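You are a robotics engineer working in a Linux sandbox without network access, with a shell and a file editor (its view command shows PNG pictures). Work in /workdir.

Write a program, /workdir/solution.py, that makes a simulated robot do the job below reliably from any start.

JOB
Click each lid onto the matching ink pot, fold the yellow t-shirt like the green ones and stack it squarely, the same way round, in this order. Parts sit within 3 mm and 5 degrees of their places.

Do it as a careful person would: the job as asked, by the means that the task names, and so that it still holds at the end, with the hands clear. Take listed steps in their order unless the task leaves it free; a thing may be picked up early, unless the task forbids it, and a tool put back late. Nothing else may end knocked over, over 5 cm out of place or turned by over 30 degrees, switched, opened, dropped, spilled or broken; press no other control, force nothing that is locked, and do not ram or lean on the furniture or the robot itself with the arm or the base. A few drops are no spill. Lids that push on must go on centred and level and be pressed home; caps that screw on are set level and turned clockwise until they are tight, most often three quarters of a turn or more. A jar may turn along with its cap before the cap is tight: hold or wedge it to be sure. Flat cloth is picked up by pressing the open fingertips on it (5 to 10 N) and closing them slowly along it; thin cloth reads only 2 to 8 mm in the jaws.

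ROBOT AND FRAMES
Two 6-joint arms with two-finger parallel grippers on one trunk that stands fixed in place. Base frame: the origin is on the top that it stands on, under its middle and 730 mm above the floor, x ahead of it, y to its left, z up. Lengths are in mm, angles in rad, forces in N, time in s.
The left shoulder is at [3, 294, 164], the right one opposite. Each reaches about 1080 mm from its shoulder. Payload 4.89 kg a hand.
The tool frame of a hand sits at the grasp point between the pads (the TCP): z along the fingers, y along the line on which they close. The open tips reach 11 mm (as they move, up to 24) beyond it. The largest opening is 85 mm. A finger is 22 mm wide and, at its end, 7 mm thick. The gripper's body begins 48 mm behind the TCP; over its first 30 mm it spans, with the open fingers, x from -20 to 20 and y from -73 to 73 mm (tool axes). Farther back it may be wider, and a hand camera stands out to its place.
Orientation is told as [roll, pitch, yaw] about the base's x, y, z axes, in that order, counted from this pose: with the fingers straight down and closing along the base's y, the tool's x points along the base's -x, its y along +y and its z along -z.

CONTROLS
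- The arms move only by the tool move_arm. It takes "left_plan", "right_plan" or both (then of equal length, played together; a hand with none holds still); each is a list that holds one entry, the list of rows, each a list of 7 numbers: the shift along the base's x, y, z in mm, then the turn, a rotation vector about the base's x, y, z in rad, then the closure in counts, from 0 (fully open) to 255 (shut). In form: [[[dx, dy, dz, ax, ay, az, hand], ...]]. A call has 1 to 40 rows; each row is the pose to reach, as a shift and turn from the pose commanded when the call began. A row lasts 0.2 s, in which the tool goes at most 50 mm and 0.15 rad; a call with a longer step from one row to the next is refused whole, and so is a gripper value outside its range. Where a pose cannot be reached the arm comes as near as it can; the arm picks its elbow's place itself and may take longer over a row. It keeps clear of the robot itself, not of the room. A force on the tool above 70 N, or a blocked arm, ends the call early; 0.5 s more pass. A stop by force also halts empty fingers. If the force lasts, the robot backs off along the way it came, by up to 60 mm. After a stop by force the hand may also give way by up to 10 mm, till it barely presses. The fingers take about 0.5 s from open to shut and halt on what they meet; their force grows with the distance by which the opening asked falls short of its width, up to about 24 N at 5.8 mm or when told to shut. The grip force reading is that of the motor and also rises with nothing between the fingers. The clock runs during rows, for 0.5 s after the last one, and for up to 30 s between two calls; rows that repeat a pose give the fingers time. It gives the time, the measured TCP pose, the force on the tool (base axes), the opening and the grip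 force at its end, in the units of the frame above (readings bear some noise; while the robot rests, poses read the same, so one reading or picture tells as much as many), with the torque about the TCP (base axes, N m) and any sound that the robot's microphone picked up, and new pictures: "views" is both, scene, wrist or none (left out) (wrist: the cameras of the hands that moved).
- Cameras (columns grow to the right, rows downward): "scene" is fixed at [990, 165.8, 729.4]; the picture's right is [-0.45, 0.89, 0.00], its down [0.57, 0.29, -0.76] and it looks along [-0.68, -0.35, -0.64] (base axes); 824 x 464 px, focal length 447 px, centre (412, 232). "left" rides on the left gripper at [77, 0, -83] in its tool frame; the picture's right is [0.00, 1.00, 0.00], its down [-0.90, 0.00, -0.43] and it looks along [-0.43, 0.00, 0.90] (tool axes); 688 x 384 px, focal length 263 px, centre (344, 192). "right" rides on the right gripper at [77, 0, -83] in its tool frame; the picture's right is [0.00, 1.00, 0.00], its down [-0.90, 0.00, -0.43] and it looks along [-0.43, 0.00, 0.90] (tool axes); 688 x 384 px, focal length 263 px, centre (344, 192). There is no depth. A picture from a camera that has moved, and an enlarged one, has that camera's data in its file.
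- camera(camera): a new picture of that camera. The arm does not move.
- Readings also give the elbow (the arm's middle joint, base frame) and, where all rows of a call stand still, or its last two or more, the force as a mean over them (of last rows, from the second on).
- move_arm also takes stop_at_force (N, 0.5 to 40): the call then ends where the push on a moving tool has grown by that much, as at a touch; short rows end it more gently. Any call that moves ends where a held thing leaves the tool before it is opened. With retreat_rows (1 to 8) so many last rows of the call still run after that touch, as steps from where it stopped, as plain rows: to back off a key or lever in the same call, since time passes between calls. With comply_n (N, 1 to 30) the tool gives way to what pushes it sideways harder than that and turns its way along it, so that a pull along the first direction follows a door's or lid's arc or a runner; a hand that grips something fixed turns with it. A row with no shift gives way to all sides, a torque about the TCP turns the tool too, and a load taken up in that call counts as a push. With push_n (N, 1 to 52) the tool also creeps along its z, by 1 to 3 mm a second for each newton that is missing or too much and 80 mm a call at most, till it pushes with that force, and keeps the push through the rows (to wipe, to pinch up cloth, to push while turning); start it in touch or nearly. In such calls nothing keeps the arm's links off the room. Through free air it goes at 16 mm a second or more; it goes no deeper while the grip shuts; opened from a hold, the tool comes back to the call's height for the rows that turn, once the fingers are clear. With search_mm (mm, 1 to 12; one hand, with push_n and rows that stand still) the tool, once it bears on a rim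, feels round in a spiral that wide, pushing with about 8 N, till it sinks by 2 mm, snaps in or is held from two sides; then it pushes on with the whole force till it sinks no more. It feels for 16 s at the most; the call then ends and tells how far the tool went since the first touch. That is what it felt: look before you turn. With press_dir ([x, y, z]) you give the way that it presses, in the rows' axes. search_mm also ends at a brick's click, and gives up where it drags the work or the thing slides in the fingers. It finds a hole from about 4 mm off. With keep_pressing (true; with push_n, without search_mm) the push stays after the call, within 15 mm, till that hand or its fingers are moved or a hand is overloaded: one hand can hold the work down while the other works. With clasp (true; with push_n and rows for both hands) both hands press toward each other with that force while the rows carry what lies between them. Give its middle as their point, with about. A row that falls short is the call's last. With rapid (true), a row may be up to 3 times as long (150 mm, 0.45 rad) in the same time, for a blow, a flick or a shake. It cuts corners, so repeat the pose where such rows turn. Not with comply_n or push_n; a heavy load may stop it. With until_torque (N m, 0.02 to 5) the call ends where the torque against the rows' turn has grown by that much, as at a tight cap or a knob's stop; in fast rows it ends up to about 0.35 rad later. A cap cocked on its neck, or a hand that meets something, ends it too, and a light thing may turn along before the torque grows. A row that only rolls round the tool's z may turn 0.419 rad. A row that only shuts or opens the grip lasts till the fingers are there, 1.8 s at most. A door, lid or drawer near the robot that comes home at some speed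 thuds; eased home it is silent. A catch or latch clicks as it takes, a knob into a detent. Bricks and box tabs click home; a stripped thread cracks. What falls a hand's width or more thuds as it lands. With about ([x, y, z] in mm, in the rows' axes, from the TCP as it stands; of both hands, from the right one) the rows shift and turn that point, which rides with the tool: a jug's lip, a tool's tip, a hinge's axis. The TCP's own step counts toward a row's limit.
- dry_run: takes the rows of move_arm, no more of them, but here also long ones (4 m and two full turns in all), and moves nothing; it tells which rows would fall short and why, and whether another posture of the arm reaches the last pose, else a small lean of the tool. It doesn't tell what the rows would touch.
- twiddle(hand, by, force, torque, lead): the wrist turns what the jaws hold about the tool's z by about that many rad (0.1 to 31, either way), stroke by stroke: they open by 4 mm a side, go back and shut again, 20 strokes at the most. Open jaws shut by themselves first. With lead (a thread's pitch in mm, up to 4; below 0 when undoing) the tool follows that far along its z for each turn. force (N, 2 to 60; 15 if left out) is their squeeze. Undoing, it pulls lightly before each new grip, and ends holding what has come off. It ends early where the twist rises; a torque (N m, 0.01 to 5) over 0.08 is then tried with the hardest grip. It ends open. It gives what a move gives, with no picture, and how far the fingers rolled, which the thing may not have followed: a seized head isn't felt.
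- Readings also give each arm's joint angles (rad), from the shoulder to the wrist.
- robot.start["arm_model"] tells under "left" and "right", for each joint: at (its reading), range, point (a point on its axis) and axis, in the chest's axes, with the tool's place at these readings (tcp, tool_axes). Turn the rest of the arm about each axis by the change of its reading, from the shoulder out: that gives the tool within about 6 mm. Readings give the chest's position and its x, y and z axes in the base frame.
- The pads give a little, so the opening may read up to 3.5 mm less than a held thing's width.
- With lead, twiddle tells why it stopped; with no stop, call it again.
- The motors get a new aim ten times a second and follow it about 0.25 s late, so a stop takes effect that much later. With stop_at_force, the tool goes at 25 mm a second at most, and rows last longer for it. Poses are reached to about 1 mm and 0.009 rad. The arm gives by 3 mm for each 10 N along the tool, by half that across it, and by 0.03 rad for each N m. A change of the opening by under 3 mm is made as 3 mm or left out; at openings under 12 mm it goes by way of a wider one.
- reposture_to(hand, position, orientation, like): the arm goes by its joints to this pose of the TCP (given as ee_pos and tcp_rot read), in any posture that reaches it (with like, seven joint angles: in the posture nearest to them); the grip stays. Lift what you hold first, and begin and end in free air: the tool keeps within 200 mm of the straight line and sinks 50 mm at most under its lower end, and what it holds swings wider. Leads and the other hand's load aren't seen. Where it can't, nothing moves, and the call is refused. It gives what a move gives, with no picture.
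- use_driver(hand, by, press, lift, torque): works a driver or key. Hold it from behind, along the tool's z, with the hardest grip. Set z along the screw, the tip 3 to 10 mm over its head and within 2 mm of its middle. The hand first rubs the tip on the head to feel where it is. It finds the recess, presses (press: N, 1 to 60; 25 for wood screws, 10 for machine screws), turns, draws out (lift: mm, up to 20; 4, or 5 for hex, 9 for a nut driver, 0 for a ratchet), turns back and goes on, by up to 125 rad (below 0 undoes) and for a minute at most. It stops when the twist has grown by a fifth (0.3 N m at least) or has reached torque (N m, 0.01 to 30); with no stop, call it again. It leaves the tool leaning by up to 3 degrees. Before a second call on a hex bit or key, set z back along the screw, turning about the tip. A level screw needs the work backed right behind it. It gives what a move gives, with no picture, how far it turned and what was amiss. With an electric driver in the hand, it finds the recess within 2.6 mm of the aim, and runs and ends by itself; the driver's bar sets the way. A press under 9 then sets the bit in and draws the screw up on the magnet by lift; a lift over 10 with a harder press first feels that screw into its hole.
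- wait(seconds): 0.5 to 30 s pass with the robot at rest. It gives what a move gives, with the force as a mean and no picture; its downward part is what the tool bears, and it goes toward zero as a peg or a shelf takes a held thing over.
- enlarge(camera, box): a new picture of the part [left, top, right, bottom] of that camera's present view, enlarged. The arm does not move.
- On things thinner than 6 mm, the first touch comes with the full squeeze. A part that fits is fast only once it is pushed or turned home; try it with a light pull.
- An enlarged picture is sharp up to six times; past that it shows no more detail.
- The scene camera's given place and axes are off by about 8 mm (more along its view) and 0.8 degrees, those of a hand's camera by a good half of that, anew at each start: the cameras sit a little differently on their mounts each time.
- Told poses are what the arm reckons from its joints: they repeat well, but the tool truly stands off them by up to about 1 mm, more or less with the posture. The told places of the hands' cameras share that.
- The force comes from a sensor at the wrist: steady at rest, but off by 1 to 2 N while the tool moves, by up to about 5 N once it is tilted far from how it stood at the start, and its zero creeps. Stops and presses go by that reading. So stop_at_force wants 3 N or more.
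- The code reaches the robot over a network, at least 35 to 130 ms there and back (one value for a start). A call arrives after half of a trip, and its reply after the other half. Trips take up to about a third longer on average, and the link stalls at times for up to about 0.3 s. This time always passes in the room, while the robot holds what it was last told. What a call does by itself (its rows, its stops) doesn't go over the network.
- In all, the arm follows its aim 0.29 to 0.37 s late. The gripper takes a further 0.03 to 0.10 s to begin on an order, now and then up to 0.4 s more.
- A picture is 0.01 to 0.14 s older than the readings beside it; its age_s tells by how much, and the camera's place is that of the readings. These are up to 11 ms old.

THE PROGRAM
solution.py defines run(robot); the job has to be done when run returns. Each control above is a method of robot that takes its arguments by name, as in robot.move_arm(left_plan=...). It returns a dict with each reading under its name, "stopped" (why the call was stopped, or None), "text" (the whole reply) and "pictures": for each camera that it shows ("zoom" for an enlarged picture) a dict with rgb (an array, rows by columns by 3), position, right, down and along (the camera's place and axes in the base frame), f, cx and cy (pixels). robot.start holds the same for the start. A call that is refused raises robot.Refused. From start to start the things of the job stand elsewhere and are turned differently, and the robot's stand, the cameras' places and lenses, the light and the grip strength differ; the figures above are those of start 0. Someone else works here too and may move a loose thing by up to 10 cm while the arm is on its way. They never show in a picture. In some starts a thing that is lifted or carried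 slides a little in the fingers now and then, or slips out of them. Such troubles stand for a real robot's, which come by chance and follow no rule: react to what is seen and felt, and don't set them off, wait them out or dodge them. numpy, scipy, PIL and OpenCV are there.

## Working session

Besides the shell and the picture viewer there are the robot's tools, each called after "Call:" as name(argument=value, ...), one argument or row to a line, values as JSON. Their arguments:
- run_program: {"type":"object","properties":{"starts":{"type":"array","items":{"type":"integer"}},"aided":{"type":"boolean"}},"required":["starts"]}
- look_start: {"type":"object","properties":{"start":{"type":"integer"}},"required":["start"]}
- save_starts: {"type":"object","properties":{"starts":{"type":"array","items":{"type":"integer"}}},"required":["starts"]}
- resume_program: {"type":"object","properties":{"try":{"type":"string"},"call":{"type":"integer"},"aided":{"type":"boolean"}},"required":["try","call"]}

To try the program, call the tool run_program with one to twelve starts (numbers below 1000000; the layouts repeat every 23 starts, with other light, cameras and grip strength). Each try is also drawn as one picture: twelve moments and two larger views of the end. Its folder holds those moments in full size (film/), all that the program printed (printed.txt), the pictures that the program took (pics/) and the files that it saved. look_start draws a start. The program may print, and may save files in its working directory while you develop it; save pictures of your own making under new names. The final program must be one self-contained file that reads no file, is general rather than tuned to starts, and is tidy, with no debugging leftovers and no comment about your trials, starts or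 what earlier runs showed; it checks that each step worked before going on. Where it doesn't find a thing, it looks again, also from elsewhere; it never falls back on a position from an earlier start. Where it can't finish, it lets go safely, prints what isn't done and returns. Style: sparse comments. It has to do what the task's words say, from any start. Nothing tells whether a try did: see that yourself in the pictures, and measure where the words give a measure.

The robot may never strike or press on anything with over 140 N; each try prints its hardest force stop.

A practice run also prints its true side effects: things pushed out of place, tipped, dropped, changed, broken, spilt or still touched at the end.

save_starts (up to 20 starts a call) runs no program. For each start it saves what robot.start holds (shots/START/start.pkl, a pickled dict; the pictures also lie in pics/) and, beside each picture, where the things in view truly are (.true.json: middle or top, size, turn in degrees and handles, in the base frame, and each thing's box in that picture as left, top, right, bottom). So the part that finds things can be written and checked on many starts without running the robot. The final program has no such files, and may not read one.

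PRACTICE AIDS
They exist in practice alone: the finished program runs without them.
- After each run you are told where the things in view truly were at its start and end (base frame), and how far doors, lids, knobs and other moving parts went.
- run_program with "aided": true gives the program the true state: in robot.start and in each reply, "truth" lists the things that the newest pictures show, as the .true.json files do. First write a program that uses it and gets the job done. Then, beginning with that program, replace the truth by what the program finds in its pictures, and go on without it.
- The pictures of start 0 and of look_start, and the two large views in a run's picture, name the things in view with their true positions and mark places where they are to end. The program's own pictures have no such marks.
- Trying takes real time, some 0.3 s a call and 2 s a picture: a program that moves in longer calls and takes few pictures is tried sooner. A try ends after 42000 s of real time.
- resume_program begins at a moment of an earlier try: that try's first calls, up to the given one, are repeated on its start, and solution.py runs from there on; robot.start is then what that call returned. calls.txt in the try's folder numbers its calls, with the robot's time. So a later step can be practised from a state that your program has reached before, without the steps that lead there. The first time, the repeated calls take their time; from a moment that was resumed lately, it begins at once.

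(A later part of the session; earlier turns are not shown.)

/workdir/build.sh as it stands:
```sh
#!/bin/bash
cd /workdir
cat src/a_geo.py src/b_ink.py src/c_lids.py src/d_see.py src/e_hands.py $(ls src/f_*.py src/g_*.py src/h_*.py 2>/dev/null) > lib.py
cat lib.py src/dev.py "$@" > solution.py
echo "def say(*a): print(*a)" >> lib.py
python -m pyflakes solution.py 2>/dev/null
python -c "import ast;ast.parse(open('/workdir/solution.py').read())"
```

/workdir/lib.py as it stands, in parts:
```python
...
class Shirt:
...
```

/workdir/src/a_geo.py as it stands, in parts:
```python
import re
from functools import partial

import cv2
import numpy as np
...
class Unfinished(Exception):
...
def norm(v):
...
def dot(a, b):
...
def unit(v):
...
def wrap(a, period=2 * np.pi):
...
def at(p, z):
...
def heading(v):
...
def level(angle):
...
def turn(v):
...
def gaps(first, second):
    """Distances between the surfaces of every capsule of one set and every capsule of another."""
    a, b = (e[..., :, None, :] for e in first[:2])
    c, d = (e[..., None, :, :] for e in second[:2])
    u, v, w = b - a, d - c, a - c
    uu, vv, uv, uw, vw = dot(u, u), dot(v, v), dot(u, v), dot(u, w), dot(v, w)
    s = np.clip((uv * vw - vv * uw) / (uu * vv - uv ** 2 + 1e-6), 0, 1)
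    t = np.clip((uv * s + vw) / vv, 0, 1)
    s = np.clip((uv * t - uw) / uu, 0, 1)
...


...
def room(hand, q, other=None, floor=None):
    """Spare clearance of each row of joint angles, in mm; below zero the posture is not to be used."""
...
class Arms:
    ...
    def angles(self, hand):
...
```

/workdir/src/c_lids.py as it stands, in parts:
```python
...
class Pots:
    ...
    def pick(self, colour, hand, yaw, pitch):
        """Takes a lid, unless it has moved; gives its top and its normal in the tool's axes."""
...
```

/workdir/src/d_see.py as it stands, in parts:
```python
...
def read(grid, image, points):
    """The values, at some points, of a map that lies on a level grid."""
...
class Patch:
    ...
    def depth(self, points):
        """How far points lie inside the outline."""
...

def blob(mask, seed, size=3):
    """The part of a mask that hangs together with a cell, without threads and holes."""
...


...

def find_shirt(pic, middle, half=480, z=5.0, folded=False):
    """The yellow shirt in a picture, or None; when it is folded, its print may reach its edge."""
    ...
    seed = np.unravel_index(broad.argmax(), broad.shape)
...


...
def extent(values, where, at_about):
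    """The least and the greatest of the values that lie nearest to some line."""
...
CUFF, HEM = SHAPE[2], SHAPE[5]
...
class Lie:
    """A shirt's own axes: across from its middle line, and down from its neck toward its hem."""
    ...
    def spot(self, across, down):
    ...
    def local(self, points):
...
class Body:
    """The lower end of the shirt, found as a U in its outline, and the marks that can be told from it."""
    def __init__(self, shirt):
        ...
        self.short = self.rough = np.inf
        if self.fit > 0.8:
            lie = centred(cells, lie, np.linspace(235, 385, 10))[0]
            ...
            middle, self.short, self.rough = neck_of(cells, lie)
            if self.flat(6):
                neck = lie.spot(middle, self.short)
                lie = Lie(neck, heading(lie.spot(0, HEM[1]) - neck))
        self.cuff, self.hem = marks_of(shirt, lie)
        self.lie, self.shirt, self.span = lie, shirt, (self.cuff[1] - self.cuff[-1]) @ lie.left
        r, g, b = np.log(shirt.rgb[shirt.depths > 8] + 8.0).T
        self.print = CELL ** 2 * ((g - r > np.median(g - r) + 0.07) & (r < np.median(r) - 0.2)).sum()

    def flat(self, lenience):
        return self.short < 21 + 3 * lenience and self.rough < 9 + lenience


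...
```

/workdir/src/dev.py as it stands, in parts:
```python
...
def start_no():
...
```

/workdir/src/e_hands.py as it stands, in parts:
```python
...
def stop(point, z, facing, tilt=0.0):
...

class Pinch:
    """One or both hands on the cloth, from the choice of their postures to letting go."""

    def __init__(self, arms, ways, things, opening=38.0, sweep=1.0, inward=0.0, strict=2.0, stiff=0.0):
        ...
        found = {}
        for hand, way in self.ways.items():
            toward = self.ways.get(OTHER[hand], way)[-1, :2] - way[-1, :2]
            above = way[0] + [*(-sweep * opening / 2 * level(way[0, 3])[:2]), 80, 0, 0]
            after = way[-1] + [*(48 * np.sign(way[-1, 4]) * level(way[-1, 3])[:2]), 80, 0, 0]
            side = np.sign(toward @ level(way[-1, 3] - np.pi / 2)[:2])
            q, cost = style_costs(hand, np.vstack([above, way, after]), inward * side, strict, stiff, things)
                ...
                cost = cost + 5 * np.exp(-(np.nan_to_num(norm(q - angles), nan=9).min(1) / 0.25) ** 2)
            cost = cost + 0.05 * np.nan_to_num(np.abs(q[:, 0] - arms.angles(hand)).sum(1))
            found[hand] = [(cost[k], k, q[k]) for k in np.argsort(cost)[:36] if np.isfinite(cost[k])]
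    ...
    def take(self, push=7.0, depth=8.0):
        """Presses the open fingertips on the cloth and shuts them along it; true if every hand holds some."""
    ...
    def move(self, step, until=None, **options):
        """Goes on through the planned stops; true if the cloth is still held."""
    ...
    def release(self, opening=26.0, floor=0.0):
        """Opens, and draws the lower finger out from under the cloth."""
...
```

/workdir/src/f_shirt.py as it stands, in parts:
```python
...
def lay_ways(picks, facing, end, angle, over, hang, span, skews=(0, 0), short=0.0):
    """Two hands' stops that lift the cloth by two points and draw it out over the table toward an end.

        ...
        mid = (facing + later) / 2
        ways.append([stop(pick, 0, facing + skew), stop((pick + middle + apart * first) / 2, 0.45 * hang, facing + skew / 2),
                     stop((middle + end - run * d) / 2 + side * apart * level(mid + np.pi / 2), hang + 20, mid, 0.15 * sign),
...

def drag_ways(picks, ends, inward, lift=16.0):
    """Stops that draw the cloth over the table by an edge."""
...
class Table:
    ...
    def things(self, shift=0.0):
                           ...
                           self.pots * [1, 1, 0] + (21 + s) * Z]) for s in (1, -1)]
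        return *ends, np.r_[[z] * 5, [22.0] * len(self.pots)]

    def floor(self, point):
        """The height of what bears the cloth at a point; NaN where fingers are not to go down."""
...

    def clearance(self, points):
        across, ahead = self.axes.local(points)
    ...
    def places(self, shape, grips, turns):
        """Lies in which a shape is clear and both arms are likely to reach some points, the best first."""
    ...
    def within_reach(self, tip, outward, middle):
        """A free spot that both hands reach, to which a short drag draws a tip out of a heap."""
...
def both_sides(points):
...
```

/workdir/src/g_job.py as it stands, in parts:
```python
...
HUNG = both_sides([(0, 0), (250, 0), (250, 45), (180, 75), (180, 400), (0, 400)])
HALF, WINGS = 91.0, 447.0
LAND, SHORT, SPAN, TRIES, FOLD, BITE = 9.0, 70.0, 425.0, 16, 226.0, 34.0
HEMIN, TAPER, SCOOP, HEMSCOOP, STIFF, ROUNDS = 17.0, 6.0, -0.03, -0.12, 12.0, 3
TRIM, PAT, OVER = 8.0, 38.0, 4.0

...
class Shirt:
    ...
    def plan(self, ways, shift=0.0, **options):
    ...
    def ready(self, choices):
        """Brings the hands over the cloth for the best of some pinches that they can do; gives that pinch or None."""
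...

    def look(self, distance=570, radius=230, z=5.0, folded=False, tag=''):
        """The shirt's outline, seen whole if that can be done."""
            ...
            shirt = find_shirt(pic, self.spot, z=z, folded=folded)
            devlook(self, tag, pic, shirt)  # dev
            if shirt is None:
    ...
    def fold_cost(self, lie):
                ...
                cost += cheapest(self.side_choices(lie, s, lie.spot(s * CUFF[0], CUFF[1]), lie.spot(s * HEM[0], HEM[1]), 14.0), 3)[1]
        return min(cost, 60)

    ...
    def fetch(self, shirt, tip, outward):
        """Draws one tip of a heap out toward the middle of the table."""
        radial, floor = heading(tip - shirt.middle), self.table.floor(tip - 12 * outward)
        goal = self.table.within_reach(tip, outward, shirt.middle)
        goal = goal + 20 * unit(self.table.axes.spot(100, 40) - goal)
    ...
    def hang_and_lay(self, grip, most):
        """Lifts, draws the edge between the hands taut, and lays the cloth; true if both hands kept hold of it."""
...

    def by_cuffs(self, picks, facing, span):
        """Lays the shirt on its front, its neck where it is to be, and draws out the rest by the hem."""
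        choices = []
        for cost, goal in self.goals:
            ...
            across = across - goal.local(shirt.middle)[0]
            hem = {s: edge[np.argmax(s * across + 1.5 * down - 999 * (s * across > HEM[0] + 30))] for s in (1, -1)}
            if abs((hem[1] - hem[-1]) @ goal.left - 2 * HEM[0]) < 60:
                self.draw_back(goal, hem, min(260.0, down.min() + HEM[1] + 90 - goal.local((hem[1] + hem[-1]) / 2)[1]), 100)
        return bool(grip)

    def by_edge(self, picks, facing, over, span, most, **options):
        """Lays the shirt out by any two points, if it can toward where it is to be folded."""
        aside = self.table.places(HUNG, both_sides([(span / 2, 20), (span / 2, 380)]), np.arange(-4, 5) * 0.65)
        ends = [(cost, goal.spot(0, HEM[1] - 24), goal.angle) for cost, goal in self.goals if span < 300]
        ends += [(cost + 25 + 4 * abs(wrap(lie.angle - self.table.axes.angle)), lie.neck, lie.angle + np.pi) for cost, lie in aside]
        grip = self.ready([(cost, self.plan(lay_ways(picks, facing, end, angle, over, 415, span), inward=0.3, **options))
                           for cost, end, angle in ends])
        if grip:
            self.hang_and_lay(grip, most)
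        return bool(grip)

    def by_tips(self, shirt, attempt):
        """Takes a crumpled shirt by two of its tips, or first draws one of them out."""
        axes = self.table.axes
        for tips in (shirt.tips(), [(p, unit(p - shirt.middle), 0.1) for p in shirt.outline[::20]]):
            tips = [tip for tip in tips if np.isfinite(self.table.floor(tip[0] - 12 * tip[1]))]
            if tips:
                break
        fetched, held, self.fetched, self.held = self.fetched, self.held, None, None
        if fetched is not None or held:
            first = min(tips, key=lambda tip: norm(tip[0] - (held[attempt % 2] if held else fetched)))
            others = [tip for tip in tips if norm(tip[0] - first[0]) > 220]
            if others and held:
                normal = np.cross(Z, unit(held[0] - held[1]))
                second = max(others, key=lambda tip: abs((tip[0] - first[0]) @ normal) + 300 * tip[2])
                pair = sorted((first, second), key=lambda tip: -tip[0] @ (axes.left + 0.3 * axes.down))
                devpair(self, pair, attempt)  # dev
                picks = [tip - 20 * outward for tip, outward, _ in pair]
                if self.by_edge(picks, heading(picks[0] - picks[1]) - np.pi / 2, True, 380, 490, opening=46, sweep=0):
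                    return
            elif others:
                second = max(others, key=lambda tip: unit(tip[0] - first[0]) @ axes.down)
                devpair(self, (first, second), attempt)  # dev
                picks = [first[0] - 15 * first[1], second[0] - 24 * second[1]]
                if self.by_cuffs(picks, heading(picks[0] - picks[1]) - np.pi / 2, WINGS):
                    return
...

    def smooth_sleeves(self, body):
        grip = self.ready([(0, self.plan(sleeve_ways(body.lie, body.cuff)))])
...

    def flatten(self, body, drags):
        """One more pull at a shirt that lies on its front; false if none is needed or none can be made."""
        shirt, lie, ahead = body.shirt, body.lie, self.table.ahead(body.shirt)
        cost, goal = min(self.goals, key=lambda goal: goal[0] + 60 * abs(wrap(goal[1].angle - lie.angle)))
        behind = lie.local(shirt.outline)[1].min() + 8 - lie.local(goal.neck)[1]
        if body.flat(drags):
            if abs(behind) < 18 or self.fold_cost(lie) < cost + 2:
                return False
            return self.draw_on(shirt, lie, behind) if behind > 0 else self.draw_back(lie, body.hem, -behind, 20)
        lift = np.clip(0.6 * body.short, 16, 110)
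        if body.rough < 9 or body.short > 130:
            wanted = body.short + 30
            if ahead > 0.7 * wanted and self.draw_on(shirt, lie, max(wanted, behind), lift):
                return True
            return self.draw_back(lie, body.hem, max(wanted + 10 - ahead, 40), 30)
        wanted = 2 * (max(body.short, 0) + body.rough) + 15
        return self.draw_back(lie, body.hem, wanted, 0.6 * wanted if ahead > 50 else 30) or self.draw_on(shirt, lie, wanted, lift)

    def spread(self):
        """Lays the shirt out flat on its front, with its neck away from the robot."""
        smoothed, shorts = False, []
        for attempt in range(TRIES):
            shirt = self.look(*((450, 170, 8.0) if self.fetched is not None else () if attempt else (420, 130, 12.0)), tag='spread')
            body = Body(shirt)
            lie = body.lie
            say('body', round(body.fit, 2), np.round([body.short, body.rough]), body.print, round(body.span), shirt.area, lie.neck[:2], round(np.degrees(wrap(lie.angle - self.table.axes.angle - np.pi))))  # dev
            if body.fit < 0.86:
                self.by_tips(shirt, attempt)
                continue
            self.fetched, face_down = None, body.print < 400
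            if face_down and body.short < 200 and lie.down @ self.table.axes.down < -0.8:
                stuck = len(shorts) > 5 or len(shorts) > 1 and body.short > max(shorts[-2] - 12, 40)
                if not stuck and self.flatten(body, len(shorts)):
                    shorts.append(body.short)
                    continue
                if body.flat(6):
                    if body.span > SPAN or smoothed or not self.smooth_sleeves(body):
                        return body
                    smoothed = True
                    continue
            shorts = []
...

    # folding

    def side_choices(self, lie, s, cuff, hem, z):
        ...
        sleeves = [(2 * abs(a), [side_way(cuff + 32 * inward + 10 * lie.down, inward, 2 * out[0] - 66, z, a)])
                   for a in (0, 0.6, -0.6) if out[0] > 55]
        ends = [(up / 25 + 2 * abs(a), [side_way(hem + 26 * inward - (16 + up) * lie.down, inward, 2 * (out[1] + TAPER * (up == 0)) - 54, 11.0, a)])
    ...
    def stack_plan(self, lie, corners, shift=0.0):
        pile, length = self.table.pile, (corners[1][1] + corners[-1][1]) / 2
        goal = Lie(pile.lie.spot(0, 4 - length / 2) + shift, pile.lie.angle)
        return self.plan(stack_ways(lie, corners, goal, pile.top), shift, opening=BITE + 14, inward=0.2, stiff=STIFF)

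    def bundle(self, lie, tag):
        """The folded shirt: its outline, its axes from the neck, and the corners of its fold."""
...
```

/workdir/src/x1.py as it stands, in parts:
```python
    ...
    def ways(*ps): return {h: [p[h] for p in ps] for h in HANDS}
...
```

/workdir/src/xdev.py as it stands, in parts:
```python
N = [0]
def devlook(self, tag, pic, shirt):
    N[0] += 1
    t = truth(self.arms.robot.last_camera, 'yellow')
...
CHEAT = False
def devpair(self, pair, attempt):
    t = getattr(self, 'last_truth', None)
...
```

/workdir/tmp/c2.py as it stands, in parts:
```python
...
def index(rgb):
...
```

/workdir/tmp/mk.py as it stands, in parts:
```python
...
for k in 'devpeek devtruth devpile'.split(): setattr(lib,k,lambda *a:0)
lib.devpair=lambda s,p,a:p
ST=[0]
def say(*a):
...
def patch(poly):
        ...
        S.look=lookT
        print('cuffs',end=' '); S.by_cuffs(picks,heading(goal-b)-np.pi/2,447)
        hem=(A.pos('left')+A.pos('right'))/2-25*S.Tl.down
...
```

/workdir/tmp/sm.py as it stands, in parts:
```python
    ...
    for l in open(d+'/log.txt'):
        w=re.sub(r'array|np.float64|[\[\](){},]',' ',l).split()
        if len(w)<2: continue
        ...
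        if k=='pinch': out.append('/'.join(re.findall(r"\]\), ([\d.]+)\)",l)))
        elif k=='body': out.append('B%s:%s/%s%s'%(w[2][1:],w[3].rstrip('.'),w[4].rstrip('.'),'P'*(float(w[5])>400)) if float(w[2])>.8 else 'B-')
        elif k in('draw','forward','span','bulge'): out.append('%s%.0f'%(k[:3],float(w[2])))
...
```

```bash
cd /workdir && python - <<'EOF'
import re
def sub(s,a,b,n=1):
    assert s.count(a)>=1,a
    return s.replace(a,b)
p='src/a_geo.py'; s=open(p).read()
s=sub(s,"uu, vv, uv, uw, vw = dot(u, u), dot(v, v),","uu, vv, uv, uw, vw = dot(u, u) + 1e-6, dot(v, v) + 1e-6,")
open(p,'w').write(s)

p='src/d_see.py'; s=open(p).read()
s=sub(s,"if self.fit > 0.8:","if self.fit > 0.76:")
s=sub(s,"if self.flat(6):\n                neck","if self.flat():\n                neck")
s=sub(s,'''        self.lie, self.shirt, self.span = lie, shirt, (self.cuff[1] - self.cuff[-1]) @ lie.left
''','''        self.lie, self.shirt, self.wings = lie, shirt, [s * lie.local(cuff)[0] for s, cuff in self.cuff.items()]
''')
s=sub(s,'''    def flat(self, lenience):
''','''    def found(self):
        return self.fit > 0.86 or self.fit > 0.76 and min(self.wings) > 205

    def flat(self, lenience=6):
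''')
open(p,'w').write(s)

p='src/e_hands.py'; s=open(p).read()
s=sub(s,'''class Pinch:''','''def tips_cost(way, opening, sweep, things):
    """What it costs that the fingertips come near some things: open at the pinch, on their way and as they leave."""
    jaws = way[0, :3] + np.outer(np.array([-1, 1]) - sweep, level(way[0, 3])) * opening / 2
    points = np.vstack([jaws, way[:, :3], way[-1, :3] + 50 * np.sign(way[-1, 4]) * level(way[-1, 3]) + 8 * Z]) + 12 * Z
    spare = gaps((points[:-1], points[1:], np.full(len(points) - 1, 12.0)), things).min()
    return (min(spare, 0) / 3) ** 2 if spare > -9 else np.inf


class Pinch:''')
s=sub(s,'''        for hand, way in self.ways.items():
            toward =''','''        for hand, way in self.ways.items():
            near = tips_cost(way, opening, sweep, things)
            if np.isinf(near):
                return
            toward =''')
s=sub(s,"cost = cost + 0.05 * np.nan_to_num(np.abs(q[:, 0] - arms.angles(hand)).sum(1))","cost = cost + near + 0.05 * np.nan_to_num(np.abs(q[:, 0] - arms.angles(hand)).sum(1))")
open(p,'w').write(s)

p='src/f_shirt.py'; s=open(p).read()
s=sub(s,"ways.append([stop(pick, 0, facing + skew),","ways.append([stop(pick, pick[2], facing + skew),")
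s=sub(s,"[22.0] * len(self.pots)","[25.0] * len(self.pots)")
old=s[s.index("    def floor(self, point):"):s.index("    def clearance(")]
new='''    def hold(self, tip, outward, inset):
        """Where fingers can go down on a tip of the cloth, at the height of what bears it there; None if nowhere."""
        for point in tip - np.arange(inset, 50, 4)[:, None] * outward:
            beside = self.pile.distance(point)
            if (abs(beside) > 28 and self.axes.local(point)[1] < self.front - 15
                    and all(norm((point - pot)[:2]) > 62 for pot in self.pots)):
                return at(point, self.pile.top * (beside < 0))
        return None

'''
s=sub(s,old,new)
s=sub(s,'''def drag_ways(''','''def steered(picks, lie, goal, distance):
    """Where two points, left and right, go when the shirt is drawn so far toward its hem and a little onto other axes."""
    middle, half = picks.mean(0) + distance * lie.down, (picks[0] - picks[1]) / 2
    aside = np.clip(lie.local(middle)[0] - goal.local(middle)[0], -abs(distance) / 4, abs(distance) / 4)
    swing = np.clip(wrap(heading(goal.left) - heading(half)), -0.4 * abs(distance) / norm(half), 0.4 * abs(distance) / norm(half))
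    return middle + aside * goal.left + np.outer([1, -1], turn(swing * Z) @ half)


def drag_ways(''')
open(p,'w').write(s)

p='src/g_job.py'; s=open(p).read()
s=sub(s,"folded=False, tag=''):","folded=False):")
s=sub(s,"devlook(self, tag, pic, shirt)","devlook(self, pic, shirt)")
s=re.sub(r"(, )?tag=('\w+'|tag)","",s)
s=sub(s,"def bundle(self, lie, tag):","def bundle(self, lie):")
s=re.sub(r"self\.bundle\(([\w.]+), '[^\n]*\)\n",r"self.bundle(\1)\n",s)
s=sub(s,"TRIM, PAT, OVER = 8.0,","TRIM, PAT, OVER = 13.0,")
s=sub(s,'''        radial, floor = heading(tip - shirt.middle), self.table.floor(tip - 12 * outward)
''','''        radial, spot = heading(tip - shirt.middle), self.table.hold(tip, outward, 12)
        tip, floor = spot + 12 * outward, spot[2]
''')
s=sub(s,"goal = self.table.within_reach(tip, outward, shirt.middle)","goal = self.table.within_reach(at(tip, 0), outward, shirt.middle)")
old=s[s.index("            hem = {s: edge[np.argmax(s * across + 1.5"):s.index("    def smooth_sleeves(")]
new='''            hem = {s: edge[np.argmax(s * across + 1.5 * down - 999 * (s * across > HEM[0] + 30))] for s in (1, -1)}
            below = goal.local(np.array([hem[1], hem[-1]]))[1] - down.min()
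            say('note', 'T%.0f,%.0f,%.0f' % ((hem[1] - hem[-1]) @ goal.left, *below))  # dev
            if 215 < (hem[1] - hem[-1]) @ goal.left < 380 and below.min() > 120:
                self.draw_back(goal, goal, hem, min(260.0, HEM[1] + 90 - below.mean()), 100)
        return bool(grip)

    def by_edge(self, picks, span, most, neck=None, **options):
        """Lays the shirt out by any two points, if it can toward where it is to be folded.

        neck is, if known, the way in which its neck would point if it were laid on its front with no turn of the hands."""
        facing = heading(picks[0] - picks[1]) + np.pi / 2
        aside = self.table.places(HUNG, both_sides([(span / 2, 20), (span / 2, 380)]), np.arange(-4, 5) * 0.65)
        ends = [(cost, goal.spot(0, HEM[1] - 24), goal.angle) for cost, goal in self.goals[:5]]
        ends += [(cost + self.goals[0][0] + 12, lie.neck, lie.angle + np.pi) for cost, lie in aside]
        choices = []
        for (cost, end, angle), over in product(ends, (True, False)):
            swing = wrap(angle + np.pi * (not over) - facing)
            left = wrap(angle - self.goals[0][1].angle, np.pi) / 5 if neck is None else wrap(neck + swing - self.goals[0][1].angle - np.pi)
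            if abs(swing) < 2.2:
                choices.append((cost + 2 * abs(swing) + 25 * abs(left),
                                self.plan(lay_ways(picks, facing, end, angle, over, 415, span), inward=0.3, **options), (over, swing, left)))
        grip = self.ready(choices)
        if grip:
            say('note', 'E%d,%.1f,%.1f' % grip.purpose)  # dev
            self.hang_and_lay(grip, most)
        return bool(grip)

    def by_tips(self, shirt):
        """Takes a crumpled shirt by two of its tips, or first draws one of them out."""
        table, axes = self.table, self.table.axes
        for tips in (shirt.tips(), [(p, unit(p - shirt.middle), 0.1) for p in shirt.outline[::20]]):
            tips = [tip for tip in tips if table.hold(*tip[:2], 24) is not None]
            if tips:
                break
        fetched, held, self.fetched, self.held = self.fetched, self.held, None, None
        if fetched is not None:
            first = min(tips, key=lambda tip: norm(tip[0] - fetched))
            second = max((tip for tip in tips if norm(tip[0] - first[0]) > 220),
                         key=lambda tip: unit(tip[0] - first[0]) @ axes.down, default=None)
            second and devpair(self, (first, second))  # dev
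            if second and self.by_cuffs([table.hold(*first[:2], 16), table.hold(*second[:2], 24)], WINGS):
                return
        if fetched is not None or held:
            for pair in likely_pairs(shirt, tips, held)[:4]:
                devpair(self, pair)  # dev
                if self.by_edge([table.hold(*tip[:2], 20) for tip in pair], 400, 450, opening=46, sweep=0):
                    return
        self.fetch(shirt, *max(tips, key=lambda tip: tip[0] @ (axes.down + 0.15 * axes.left) + 200 * tip[2])[:2])

    def drag(self, choices):
        grip = self.ready([(extra, self.plan(ways, inward=0.2, strict=1.0)) for extra, ways in choices])
        if grip:
            if grip.take() and grip.move(16):
                self.spot = self.spot + 0.6 * at(np.mean([way[-1] - way[0] for way in grip.ways.values()], 0), 0)
            grip.release()
        return bool(grip)

    def draw_back(self, lie, goal, hem, wanted, least):
        """Draws the shirt toward the robot by its hem, which unrolls what is turned under; true if there was room."""
        picks = np.array([hem[s] - 24 * s * lie.left - 24 * lie.down for s in (1, -1)])
        ends = {d: steered(picks, lie, goal, d) + np.outer([2, -2], goal.left) for d in np.arange(wanted, min(wanted, least) - 1, -20)}
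        say('draw', wanted)  # dev
        return self.drag([((wanted - d) / 8, drag_ways(picks, end, -lie.down))
                          for d, end in ends.items() if self.table.clearance(end + 24 * lie.down).min() > -15])

    def draw_on(self, lie, goal, shirt, distance, lift=16.0, apart=210.0):
        """Draws the shirt away from the robot by its shoulders, which opens a pleat; true if the hands could do it."""
        across, down = lie.local(shirt.points * [1, 1, 0])
        picks = np.array([lie.spot(u, extent(down, across, u)[0] + 24) for u in (apart / 2, -apart / 2)])
        distance = min(distance, self.table.ahead(shirt))
        say('forward', distance)  # dev
        return distance > 15 and self.drag([(extra, drag_ways(picks, steered(picks, lie, goal, -share * distance), lie.down, lift))
                                            for extra, share in ((0, 1), (6, 0.7))])

'''
s=sub(s,old,new)
s=sub(s,'''    def by_cuffs(self, picks, facing, span):
        """Lays the shirt on its front, its neck where it is to be, and draws out the rest by the hem."""
        choices = []''','''    def by_cuffs(self, picks, span):
        """Lays the shirt on its front, its neck where it is to be, and draws out the rest by the hem."""
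        facing, choices = heading(picks[0] - picks[1]) - np.pi / 2, []''')
old=s[s.index("    def flatten(self"):s.index("    # folding")]
new='''    def flatten(self, body, drags):
        """One more pull at a shirt that lies on its front; false if none is needed or none can be made."""
        shirt, lie, ahead = body.shirt, body.lie, self.table.ahead(body.shirt)
        cost, goal = min(self.goals, key=lambda goal: goal[0] + 40 * abs(wrap(goal[1].angle - lie.angle)))
        behind = lie.local(shirt.outline)[1].min() + 8 - lie.local(goal.neck)[1]
        draw_on, draw_back = partial(self.draw_on, lie, goal, shirt), partial(self.draw_back, lie, goal, body.hem)
        if body.flat(drags):
            excess = self.fold_cost(lie) - cost
            say('note', 'X%.0f' % excess)  # dev
            if excess < (2 if abs(behind) > 18 else 12):
                return False
            return behind > 18 and draw_on(behind) or (behind < -18 or excess > 12) and draw_back(-behind if behind < -18 else 120, 20)
        lift = np.clip(0.6 * body.short, 16, 110)
        if body.rough < 9 or body.short > 130:
            wanted = body.short + 30
            return ahead > 0.7 * wanted and draw_on(max(wanted, behind), lift) or draw_back(max(wanted + 10 - ahead, 40), 30)
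        wanted = 2 * (max(body.short, 0) + body.rough) + 15
        return draw_back(wanted, 0.6 * wanted if ahead > 50 else 30) or draw_on(wanted, lift)

    def spread(self):
        """Lays the shirt out flat on its front, with its neck away from the robot."""
        smoothed, shorts = False, []
        for attempt in range(TRIES):
            shirt = self.look(*((450, 170, 8.0) if self.fetched is not None else () if attempt else (420, 130, 12.0)))
            body = Body(shirt)
            lie, face_down = body.lie, body.print < 400
            say('body', round(body.fit, 2), np.round([body.short, body.rough]), body.print, np.round(body.wings), shirt.area, lie.neck[:2], round(np.degrees(wrap(lie.angle - self.table.axes.angle - np.pi))))  # dev
            if not body.found():
                self.by_tips(shirt)
                continue
            self.fetched = None
            if face_down and body.short < 200 and lie.down @ self.table.axes.down < -0.8:
                stuck = len(shorts) > 5 or len(shorts) > 1 and body.short > max(shorts[-2] - 12, 40)
                if not stuck and self.flatten(body, len(shorts)):
                    shorts.append(body.short)
                    continue
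                if body.flat() and self.fold_cost(lie) < max(UNREACHED, self.goals[0][0] + 1):
                    if sum(body.wings) > 425 and min(body.wings) > 205 or smoothed or not self.smooth_sleeves(body):
                        return body
                    smoothed = True
                    continue
            smoothed, shorts = False, []
            if body.flat() and face_down and self.by_cuffs([body.cuff[s] - 22 * s * lie.left for s in (-1, 1)], WINGS + 25):
                continue
            neck = lie.angle + np.pi * face_down if body.short < 100 else None
            if not self.by_edge([body.hem[s] - 18 * s * lie.left - 24 * lie.down for s in (1, -1)], 284, 350, neck):
                self.by_tips(shirt)
        raise Unfinished("the shirt could not be spread out")

'''
s=sub(s,old,new)
s=sub(s,"return min(cost, 60)","return min(cost, UNREACHED)")
s=sub(s,"HALF, WINGS = 91.0, 447.0","HALF, WINGS, UNREACHED = 91.0, 447.0, 60.0")
s=sub(s,"for a in (0, 0.6, -0.6) if out[0] > 55]","for a in (0, 0.6, -0.6, 1.2, -1.2) if out[0] > 55]")
s=sub(s,"goal = Lie(pile.lie.spot(0, 4 - length / 2) + shift","goal = Lie(pile.lie.spot(2.5, 4 - length / 2) + shift")
open(p,'w').write(s)

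p='src/a_geo.py'; s=open(p).read()
s=sub(s,"from functools import partial\n","from functools import partial\nfrom itertools import combinations, product\n")
open(p,'w').write(s)

p='src/d_see.py'; s=open(p).read()
s=sub(s,'''def blob(''','''def likely_pairs(patch, tips, held):
    """Pairs of tips, first those that look like true corners and bring in one far from the edge that was held last."""
    def merit(pair):
        ends, span = np.array([tip[0] for tip in pair]), norm(pair[0][0] - pair[1][0])
        hem = 270 < span < 335 and np.abs(patch.depth(np.linspace(*ends, 12))).max() < 16
        score = 300 * (pair[0][2] + pair[1][2]) + 80 * hem
        if held:
            score += 0.5 * np.abs((ends - held[0]) @ np.cross(Z, unit(held[0] - held[1]))).max()
            score += 60 * (norm(ends[:, None] - held).min() < 70)
        return score

    return sorted((pair for pair in combinations(tips, 2) if 200 < norm(pair[0][0] - pair[1][0]) < 490), key=merit, reverse=True)


def blob(''')
open(p,'w').write(s)

p='src/xdev.py'; s=open(p).read()
s=sub(s,'''def devlook(self, tag, pic, shirt):
''','''def devlook(self, pic, shirt):
    import sys
    names = [sys._getframe(k).f_code.co_name for k in (2, 3)]
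    tag = {'by_cuffs': 'T', 'spread': 'spread', 'bundle': 'home' if names[1] == 'find_stack' else 'end' if self.stacked else 'half'}.get(names[0], 'side')
''')
s=sub(s,"def devpair(self, pair, attempt):","def devpair(self, pair):")
open(p,'w').write(s)
p='tmp/sm.py'; s=open(p).read()
s=sub(s,"if float(w[2])>.8 else 'B-')","if float(w[2])>.76 else 'B-')\n        elif k=='pair': out.append('<%s,%s>'%(w[2].strip(\"'\"),w[3].strip(\"'\")))")
s=sub(s,"out.append('B%s:%s/%s%s'%(w[2][1:],w[3].rstrip('.'),w[4].rstrip('.'),'P'*(float(w[5])>400))","out.append('B%s:%s/%s%s@%s'%(w[2][1:],w[3].rstrip('.'),w[4].rstrip('.'),'P'*(float(w[5])>400),w[-1])")
open(p,'w').write(s)
p='tmp/mk.py'; s=open(p).read()
s=s.replace("lib.devpair=lambda s,p,a:p","lib.devpair=lambda s,p:p").replace("S.by_cuffs(picks,heading(goal-b)-np.pi/2,447)","S.by_cuffs(picks,447)")
open(p,'w').write(s)
EOF
grep -n "bundle(" src/g_job.py; ./build.sh src/xdev.py; cd tmp; (timeout 560 python mk.py "[22,3]" > m1.txt 2>&1 &) ; timeout 560 python mk.py "[7,13]" > m2.txt 2>&1; sleep 5; cat m1.txt m2.txt | cut -c1-420
```

```text
457:    def bundle(self, lie):
505:            shirt, lie, _ = self.bundle(pile.lie)
526:        shirt, lie, corners = self.bundle(lie)
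548:            shirt, lie, corners = self.bundle(lie)
553:                    shirt, lie, corners = self.bundle(lie)
== 22 [ 565. -264.] 6.5@[ 769. -227.]/180 7.3@[ 763. -244.]/166 7.7@[ 777. -231.]/173 8.2@[ 713. -243.]/166
  t34 fetch 0.2 cuffs 10.1 span 447 T [ 736. -205.] draw 245 2.9 lie [ 681. -199.] -180.0 sides 2.3 2.7 inf half 2.3 moves 8.7 [-120.   -0.   -0.  180.] 3.9 [[0.6, 0.85, 0.5], [0.0, 0.0, 1.0]] 3.8 [[-0.6, -0.85, 0.5], [0.0, 0.0, 1.0]] mis True t72 sim210
== 3 [ 375. -238.] 17.6@[ 562. -237.]/166 18.4@[ 575. -280.]/159 20.5@[ 525. -279.]/159 63.8@[ 599. -171.]/180
  t89 fetch 2.4 cuffs 18.2 == 7 [ 537. -298.] 7.5@[ 749. -242.]/173 7.8@[ 750. -238.]/180 9.0@[ 744. -265.]/166 9.7@[ 749. -214.]/187
  t35 fetch 0.6 cuffs 9.1 span 447 T [ 710. -215.] draw 245 2.0 lie [ 650. -203.] 173.0 sides 2.1 2.8 inf half 2.3 moves 8.1 [-120.    2.    3.  200.] 2.7 [[0.3, 0.6, 0.5], [0.0, 0.0, 1.0]] 2.5 [[-0.3, -0.6, 0.5], [0.0, 0.0, 1.0]] mis True t76 sim208
== 13 [ 534. -256.] 8.3@[ 745. -248.]/173 8.3@[ 724. -264.]/159 8.7@[ 741. -252.]/166 9.7@[ 717. -235.]/180
  t47 fetch 0.2 cuffs 9.9 span 447 T [ 706. -222.] draw 245 2.5 lie [ 646. -209.] 173.0 sides 2.3 2.9 inf half 2.3 moves 7.1 [  0.   0. -11. 160.] 4.1 [[0.6, 0.85, 0.5], [0.0, 0.0, 1.0]] 3.8 [[-0.6, -0.85, 0.5], [0.0, 0.0, 1.0]] mis True t81 sim174
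```

```bash
cd /workdir && sleep 45; cat tmp/m1.txt | tail -2 | cut -c1-400; grep -h goals runs/044_start141/log.txt runs/045_start164/log.txt | sed 's/array//g;s/np.float64//g' | cut -c1-200; cat > src/x15.py <<'EOF'

LIDS = False
TRIES, ROUNDS = 14, 1
_fetch = Shirt.fetch
FIRST = [True]
def fetch(self, shirt, tip, outward):
    if FIRST[0]:
        FIRST[0] = False
        a = heading(outward) + (1.6, -1.6, 3.1, 0.9)[start_no() % 4]
        tips = [t for t in shirt.tips() if self.table.hold(*t[:2], 24) is not None and norm(t[0] - tip) > 30]
        tip, outward = max(tips, key=lambda t: unit(t[0] - shirt.middle) @ level(a))[:2]
    return _fetch(self, shirt, tip, outward)
Shirt.fetch = fetch
EOF
./build.sh src/xdev.py src/x15.py
```

```text
== 3 [ 375. -238.] 17.6@[ 562. -237.]/166 18.4@[ 575. -280.]/159 20.5@[ 525. -279.]/159 63.8@[ 599. -171.]/180
  t89 fetch 2.4 cuffs 18.2 span 447 T [ 551. -212.] draw 244 4.3 lie [ 496. -196.] 166.0 0.6 -> [ 553. -229.] sides 1.1 4.2 inf half 3.8 moves 4.5 [  0.   0.  -7. 200.] 2.9 [[0.6, 0.6, 0.5], [0.0, 0.0, 1.0]] 2.7 [[-0.3, -0.6, 0.5], [0.0, 0.0, 1.0]] mis True t112 sim183
[734] goals [((16.7), ([ 589.9, -212.2]), 173), ((17.9), ([ 565.6, -235.4]), 166), ((19.9), ([ 578.5, -277.9]), 159), ((26.2), ([ 601.3, -198.7]), 180), ((28.6), ([ 528.5, -277.9]), 159), ((65.8), ([ grep: runs/044_start141/log.txt: No such file or directory
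```

Call:
run_program(
  starts=[184,185,186,187,188,189,190,191],
  aided=true,
)

```text
start 184: the program ran to its end; ended at 794 s after 233 calls; force stops 0; side effects: none; picture: runs/051_start184/film.png
truly, at the start (base frame, mm): ink pot strip middle [421.0, 100.0, 21.0], turned 91.0 degrees; green pot lid middle [356.0, 183.0, 11.0], turned 91.0 degrees; blue pot lid middle [542.0, 163.0, 11.0], turned 146.0 degrees; red pot lid middle [255.0, 172.0, 9.0], turned 127.0 degrees; purple pot lid middle [482.0, 186.0, 11.0], turned 91.0 degrees; black pot lid middle [419.0, 184.0, 11.0], turned 91.0 degrees; yellow t-shirt middle [176.0, -604.0, 33.0], its own corners (two of the hem, then the upper outer ends) [[132.0, -580.0, 1.0], [196.0, -594.0, 1.0], [263.0, -602.0, 1.0], [106.0, -630.0, 1.0]], the middle of its top edge [219.0, -609.0, 40.0], 18% lying open; folded green t-shirt middle [463.0, -613.0, 31.0], turned 87.0 degrees; folded green t-shirt middle [464.0, -613.0, 10.0], turned 84.0 degrees; inking mat middle [420.0, 142.0, 3.0], turned 91.0 degrees
truly, at the end (base frame, mm): ink pot strip middle [421.0, 100.0, 21.0], turned 91.0 degrees; green pot lid middle [356.0, 183.0, 11.0], turned 91.0 degrees; blue pot lid middle [542.0, 163.0, 11.0], turned 146.0 degrees; red pot lid middle [255.0, 172.0, 9.0], turned 127.0 degrees; purple pot lid middle [482.0, 186.0, 11.0], turned 91.0 degrees; black pot lid middle [419.0, 184.0, 11.0], turned 91.0 degrees; yellow t-shirt middle [297.0, -176.0, 8.0], its own corners (two of the hem, then the upper outer ends) [[213.0, -23.0, 2.0], [316.0, 7.0, 2.0], [539.0, -150.0, 5.0], [190.0, -251.0, 25.0]], the middle of its top edge [366.0, -337.0, 2.0], 69% lying open; inking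 mat middle [420.0, 142.0, 3.0], turned 91.0 degrees; fern tea towel middle [-110.0, -640.0, 22.0], its own corners [[-41.0, -547.0, 7.0], [-183.0, -656.0, 5.0], [-167.0, -635.0, 69.0], [0.0, -673.0, 1.0]], 22% lying open
Not done: the shirt could not be spread out

start 185: the program ran to its end; ended at 700 s after 212 calls; force stops 0; side effects: none; picture: runs/051_start185/film.png
truly, at the start (base frame, mm): ink pot strip middle [530.0, 91.0, 21.0], turned 93.0 degrees; green pot lid middle [462.0, 211.0, 10.0], turned -52.0 degrees; blue pot lid middle [652.0, 180.0, 11.0], turned 93.0 degrees; red pot lid middle [373.0, 165.0, 11.0], turned -83.0 degrees; purple pot lid middle [589.0, 178.0, 11.0], turned 93.0 degrees; black pot lid middle [531.0, 165.0, 11.0], turned 26.0 degrees; yellow t-shirt middle [280.0, -581.0, 33.0], its own corners (two of the hem, then the upper outer ends) [[230.0, -579.0, 1.0], [294.0, -563.0, 1.0], [357.0, -540.0, 1.0], [229.0, -636.0, 1.0]], the middle of its top edge [321.0, -566.0, 40.0], 19% lying open; inking mat middle [528.0, 133.0, 3.0], turned 93.0 degrees; folded green t-shirt middle [564.0, -623.0, 31.0], turned 83.0 degrees; folded green t-shirt middle [566.0, -620.0, 10.0], turned 81.0 degrees
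truly, at the end (base frame, mm): ink pot strip middle [530.0, 91.0, 21.0], turned 93.0 degrees; green pot lid middle [462.0, 211.0, 10.0], turned -52.0 degrees; blue pot lid middle [652.0, 180.0, 11.0], turned 93.0 degrees; red pot lid middle [373.0, 165.0, 11.0], turned -83.0 degrees; purple pot lid middle [589.0, 178.0, 11.0], turned 93.0 degrees; black pot lid middle [531.0, 165.0, 11.0], turned 26.0 degrees; yellow t-shirt middle [466.0, -188.0, 8.0], its own corners (two of the hem, then the upper outer ends) [[559.0, -313.0, 22.0], [325.0, -212.0, 7.0], [373.0, 25.0, 15.0], [628.0, -256.0, 1.0]], the middle of its top edge [571.0, -53.0, 2.0], 65% lying open; folded green t-shirt middle [564.0, -623.0, 31.0], turned 83.0 degrees; folded green t-shirt middle [566.0, -620.0, 10.0], turned 81.0 degrees; inking mat middle [528.0, 133.0, 3.0], turned 93.0 degrees
Not done: the shirt could not be spread out

start 186: the program ran to its end; ended at 624 s after 206 calls; force stops 0; side effects: none; picture: runs/051_start186/film.png
truly, at the start (base frame, mm): ink pot strip middle [571.0, 111.0, 21.0], turned 107.0 degrees; green pot lid middle [486.0, 173.0, 11.0], turned 107.0 degrees; blue pot lid middle [697.0, 220.0, 11.0], turned -17.0 degrees; red pot lid middle [426.0, 154.0, 11.0], turned 107.0 degrees; purple pot lid middle [607.0, 210.0, 11.0], turned 107.0 degrees; black pot lid middle [547.0, 191.0, 11.0], turned 107.0 degrees; yellow t-shirt middle [323.0, -590.0, 33.0], its own corners (two of the hem, then the upper outer ends) [[276.0, -573.0, 1.0], [342.0, -577.0, 1.0], [409.0, -574.0, 1.0], [258.0, -628.0, 1.0]], the middle of its top edge [367.0, -587.0, 39.0], 18% lying open; folded green t-shirt middle [611.0, -579.0, 31.0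], turned 93.0 degrees; folded green t-shirt middle [612.0, -584.0, 10.0], turned 90.0 degrees; inking mat middle [559.0, 151.0, 3.0], turned 107.0 degrees
truly, at the end (base frame, mm): ink pot strip middle [571.0, 111.0, 21.0], turned 107.0 degrees; green pot lid middle [486.0, 173.0, 11.0], turned 107.0 degrees; blue pot lid middle [697.0, 220.0, 11.0], turned -17.0 degrees; red pot lid middle [426.0, 154.0, 11.0], turned 107.0 degrees; purple pot lid middle [607.0, 210.0, 11.0], turned 107.0 degrees; black pot lid middle [547.0, 191.0, 11.0], turned 107.0 degrees; yellow t-shirt middle [624.0, -573.0, 54.0], its own corners (two of the hem, then the upper outer ends) [[536.0, -639.0, 60.0], [535.0, -518.0, 54.0], [578.0, -594.0, 57.0], [576.0, -549.0, 47.0]], the middle of its top edge [510.0, -578.0, 43.0], 28% lying open; folded green t-shirt middle [618.0, -571.0, 31.0], turned 93.0 degrees; folded green t-shirt middle [616.0, -574.0, 10.0], turned 91.0 degrees
Done.

start 187: the program ran to its end; ended at 852 s after 248 calls; force stops 0; side effects: none; picture: runs/051_start187/film.png
truly, at the start (base frame, mm): ink pot strip middle [255.0, 85.0, 21.0], turned -92.0 degrees; green pot lid middle [324.0, 193.0, 11.0], turned -7.0 degrees; blue pot lid middle [394.0, 186.0, 11.0], turned -46.0 degrees; red pot lid middle [262.0, 172.0, 11.0], turned -152.0 degrees; purple pot lid middle [448.0, 97.0, 11.0], turned 8.0 degrees; black pot lid middle [528.0, 94.0, 11.0], turned 163.0 degrees; yellow t-shirt middle [169.0, -639.0, 33.0], its own corners (two of the hem, then the upper outer ends) [[120.0, -630.0, 1.0], [185.0, -624.0, 1.0], [251.0, -610.0, 1.0], [110.0, -686.0, 1.0]], the middle of its top edge [211.0, -630.0, 39.0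], 18% lying open; folded green t-shirt middle [481.0, -642.0, 31.0], turned 92.0 degrees; folded green t-shirt middle [482.0, -646.0, 10.0], turned 89.0 degrees; inking mat middle [412.0, 135.0, 3.0], turned 89.0 degrees
truly, at the end (base frame, mm): ink pot strip middle [255.0, 85.0, 21.0], turned -92.0 degrees; green pot lid middle [324.0, 193.0, 11.0], turned -7.0 degrees; blue pot lid middle [394.0, 186.0, 11.0], turned -46.0 degrees; red pot lid middle [262.0, 172.0, 11.0], turned -152.0 degrees; purple pot lid middle [448.0, 97.0, 11.0], turned 8.0 degrees; black pot lid middle [528.0, 94.0, 11.0], turned 163.0 degrees; yellow t-shirt middle [481.0, -634.0, 54.0], its own corners (two of the hem, then the upper outer ends) [[380.0, -726.0, 48.0], [406.0, -568.0, 51.0], [449.0, -670.0, 56.0], [411.0, -651.0, 48.0]], the middle of its top edge [368.0, -644.0, 38.0], 28% lying open; folded green t-shirt middle [486.0, -632.0, 31.0], turned 91.0 degrees; folded green t-shirt middle [480.0, -629.0, 10.0], turned 89.0 degrees
Done.

start 188: the program ran to its end; ended at 614 s after 218 calls; force stops 0; side effects: none; picture: runs/051_start188/film.png
truly, at the start (base frame, mm): ink pot strip middle [607.0, 89.0, 21.0], turned 90.0 degrees; green pot lid middle [546.0, 150.0, 11.0], turned 177.0 degrees; blue pot lid middle [763.0, 192.0, 10.0], turned -157.0 degrees; red pot lid middle [488.0, 190.0, 11.0], turned 165.0 degrees; purple pot lid middle [662.0, 162.0, 11.0], turned -152.0 degrees; black pot lid middle [606.0, 173.0, 11.0], turned 90.0 degrees; yellow t-shirt middle [362.0, -603.0, 33.0], its own corners (two of the hem, then the upper outer ends) [[317.0, -581.0, 1.0], [382.0, -592.0, 1.0], [449.0, -597.0, 1.0], [293.0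, -633.0, 1.0]], the middle of its top edge [406.0, -605.0, 39.0], 18% lying open; inking mat middle [607.0, 131.0, 3.0], turned 90.0 degrees; folded green t-shirt middle [671.0, -627.0, 31.0], turned 94.0 degrees; folded green t-shirt middle [670.0, -633.0, 10.0], turned 91.0 degrees
truly, at the end (base frame, mm): ink pot strip middle [607.0, 89.0, 21.0], turned 90.0 degrees; green pot lid middle [546.0, 150.0, 11.0], turned 177.0 degrees; blue pot lid middle [763.0, 192.0, 10.0], turned -157.0 degrees; red pot lid middle [488.0, 190.0, 11.0], turned 165.0 degrees; purple pot lid middle [662.0, 162.0, 11.0], turned -152.0 degrees; black pot lid middle [606.0, 173.0, 11.0], turned 90.0 degrees; yellow t-shirt middle [462.0, -227.0, 6.0], its own corners (two of the hem, then the upper outer ends) [[252.0, -384.0, 23.0], [244.0, -99.0, 17.0], [515.0, -46.0, 8.0], [558.0, -437.0, 1.0]], the middle of its top edge [668.0, -212.0, 2.0], 86% lying open; fern tea towel middle [90.0, -640.0, 22.0], its own corners [[159.0, -547.0, 7.0], [17.0, -656.0, 5.0], [33.0, -635.0, 69.0], [200.0, -673.0, 1.0]], 22% lying open
Not done: the shirt could not be spread out

start 189: the program ran to its end; ended at 753 s after 255 calls; force stops 0; side effects: none; picture: runs/051_start189/film.png
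truly, at the start (base frame, mm): ink pot strip middle [185.0, 65.0, 21.0], turned 101.0 degrees; green pot lid middle [116.0, 165.0, 11.0], turned 132.0 degrees; blue pot lid middle [282.0, 303.0, 11.0], turned -77.0 degrees; red pot lid middle [25.0, 129.0, 9.0], turned 70.0 degrees; purple pot lid middle [204.0, 292.0, 11.0], turned 81.0 degrees; black pot lid middle [162.0, 207.0, 11.0], turned 132.0 degrees; yellow t-shirt middle [544.0, -538.0, 33.0], its own corners (two of the hem, then the upper outer ends) [[512.0, -577.0, 1.0], [538.0, -517.0, 1.0], [558.0, -452.0, 1.0], [557.0, -612.0, 1.0]], the middle of its top edge [556.0, -496.0, 40.0], 18% lying open; folded green t-shirt middle [735.0, -296.0, 31.0], turned 135.0 degrees; folded green t-shirt middle [738.0, -296.0, 10.0], turned 132.0 degrees; inking mat middle [190.0, 176.0, 3.0], turned 132.0 degrees
truly, at the end (base frame, mm): ink pot strip middle [185.0, 65.0, 21.0], turned 101.0 degrees; green pot lid middle [116.0, 165.0, 11.0], turned 132.0 degrees; blue pot lid middle [282.0, 303.0, 11.0], turned -77.0 degrees; red pot lid middle [25.0, 129.0, 9.0], turned 70.0 degrees; purple pot lid middle [204.0, 292.0, 11.0], turned 81.0 degrees; black pot lid middle [162.0, 207.0, 11.0], turned 132.0 degrees; yellow t-shirt middle [739.0, -280.0, 55.0], its own corners (two of the hem, then the upper outer ends) [[691.0, -386.0, 54.0], [631.0, -302.0, 52.0], [742.0, -336.0, 54.0], [714.0, -253.0, 58.0]], the middle of its top edge [665.0, -359.0, 51.0], 26% lying open; folded green t-shirt middle [731.0, -288.0, 31.0], turned 133.0 degrees; folded green t-shirt middle [732.0, -286.0, 10.0], turned 131.0 degrees
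Done.

start 190: the program ran to its end; ended at 649 s after 220 calls; force stops 0; side effects: none; picture: runs/051_start190/film.png
truly, at the start (base frame, mm): ink pot strip middle [613.0, 102.0, 21.0], turned 84.0 degrees; green pot lid middle [559.0, 192.0, 11.0], turned 84.0 degrees; blue pot lid middle [741.0, 210.0, 10.0], turned -19.0 degrees; red pot lid middle [496.0, 199.0, 11.0], turned 84.0 degrees; purple pot lid middle [684.0, 179.0, 11.0], turned 84.0 degrees; black pot lid middle [621.0, 186.0, 11.0], turned 84.0 degrees; yellow t-shirt middle [360.0, -648.0, 33.0], its own corners (two of the hem, then the upper outer ends) [[311.0, -636.0, 1.0], [377.0, -634.0, 1.0], [443.0, -624.0, 1.0], [298.0, -691.0, 1.0]], the middle of its top edge [403.0, -642.0, 40.0], 18% lying open; inking mat middle [617.0, 144.0, 3.0], turned 84.0 degrees
truly, at the end (base frame, mm): ink pot strip middle [613.0, 102.0, 21.0], turned 84.0 degrees; green pot lid middle [559.0, 192.0, 11.0], turned 84.0 degrees; blue pot lid middle [741.0, 210.0, 10.0], turned -19.0 degrees; red pot lid middle [496.0, 199.0, 11.0], turned 84.0 degrees; purple pot lid middle [684.0, 179.0, 11.0], turned 84.0 degrees; black pot lid middle [621.0, 186.0, 11.0], turned 84.0 degrees; yellow t-shirt middle [375.0, -215.0, 5.0], its own corners (two of the hem, then the upper outer ends) [[320.0, -476.0, 15.0], [577.0, -379.0, 3.0], [527.0, -70.0, 1.0], [157.0, -209.0, 1.0]], the middle of its top edge [300.0, -35.0, 9.0], 90% lying open; folded green t-shirt middle [663.0, -622.0, 31.0], turned 97.0 degrees; folded green t-shirt middle [663.0, -630.0, 10.0], turned 94.0 degrees; fern tea towel middle [90.0, -640.0, 22.0], its own corners [[159.0, -547.0, 7.0], [17.0,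 -656.0, 5.0], [33.0, -635.0, 69.0], [200.0, -673.0, 1.0]], 22% lying open
Not done: the shirt could not be spread out

start 191: the program ran to its end; ended at 526 s after 167 calls; force stops 0; side effects: none; picture: runs/051_start191/film.png
truly, at the start (base frame, mm): ink pot strip middle [579.0, 74.0, 21.0], turned 100.0 degrees; green pot lid middle [502.0, 146.0, 11.0], turned 100.0 degrees; blue pot lid middle [716.0, 180.0, 11.0], turned 130.0 degrees; red pot lid middle [418.0, 107.0, 11.0], turned -110.0 degrees; purple pot lid middle [626.0, 168.0, 11.0], turned 100.0 degrees; black pot lid middle [552.0, 173.0, 11.0], turned 104.0 degrees; yellow t-shirt middle [336.0, -602.0, 33.0], its own corners (two of the hem, then the upper outer ends) [[294.0, -575.0, 1.0], [357.0, -594.0, 1.0], [423.0, -605.0, 1.0], [264.0, -624.0, 1.0]], the middle of its top edge [379.0, -609.0, 39.0], 18% lying open; inking mat middle [572.0, 116.0, 3.0], turned 100.0 degrees
truly, at the end (base frame, mm): ink pot strip middle [579.0, 74.0, 21.0], turned 100.0 degrees; green pot lid middle [502.0, 146.0, 11.0], turned 100.0 degrees; blue pot lid middle [716.0, 180.0, 11.0], turned 130.0 degrees; red pot lid middle [418.0, 107.0, 11.0], turned -110.0 degrees; purple pot lid middle [626.0, 168.0, 11.0], turned 100.0 degrees; black pot lid middle [552.0, 173.0, 11.0], turned 104.0 degrees; yellow t-shirt middle [454.0, -181.0, 9.0], its own corners (two of the hem, then the upper outer ends) [[244.0, -171.0, 11.0], [261.0, -105.0, 13.0], [555.0, -242.0, 15.0], [566.0, -175.0, 23.0]], the middle of its top edge [650.0, -198.0, 2.0], 49% lying open
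Not done: the shirt does not lie neatly folded on the pile
```

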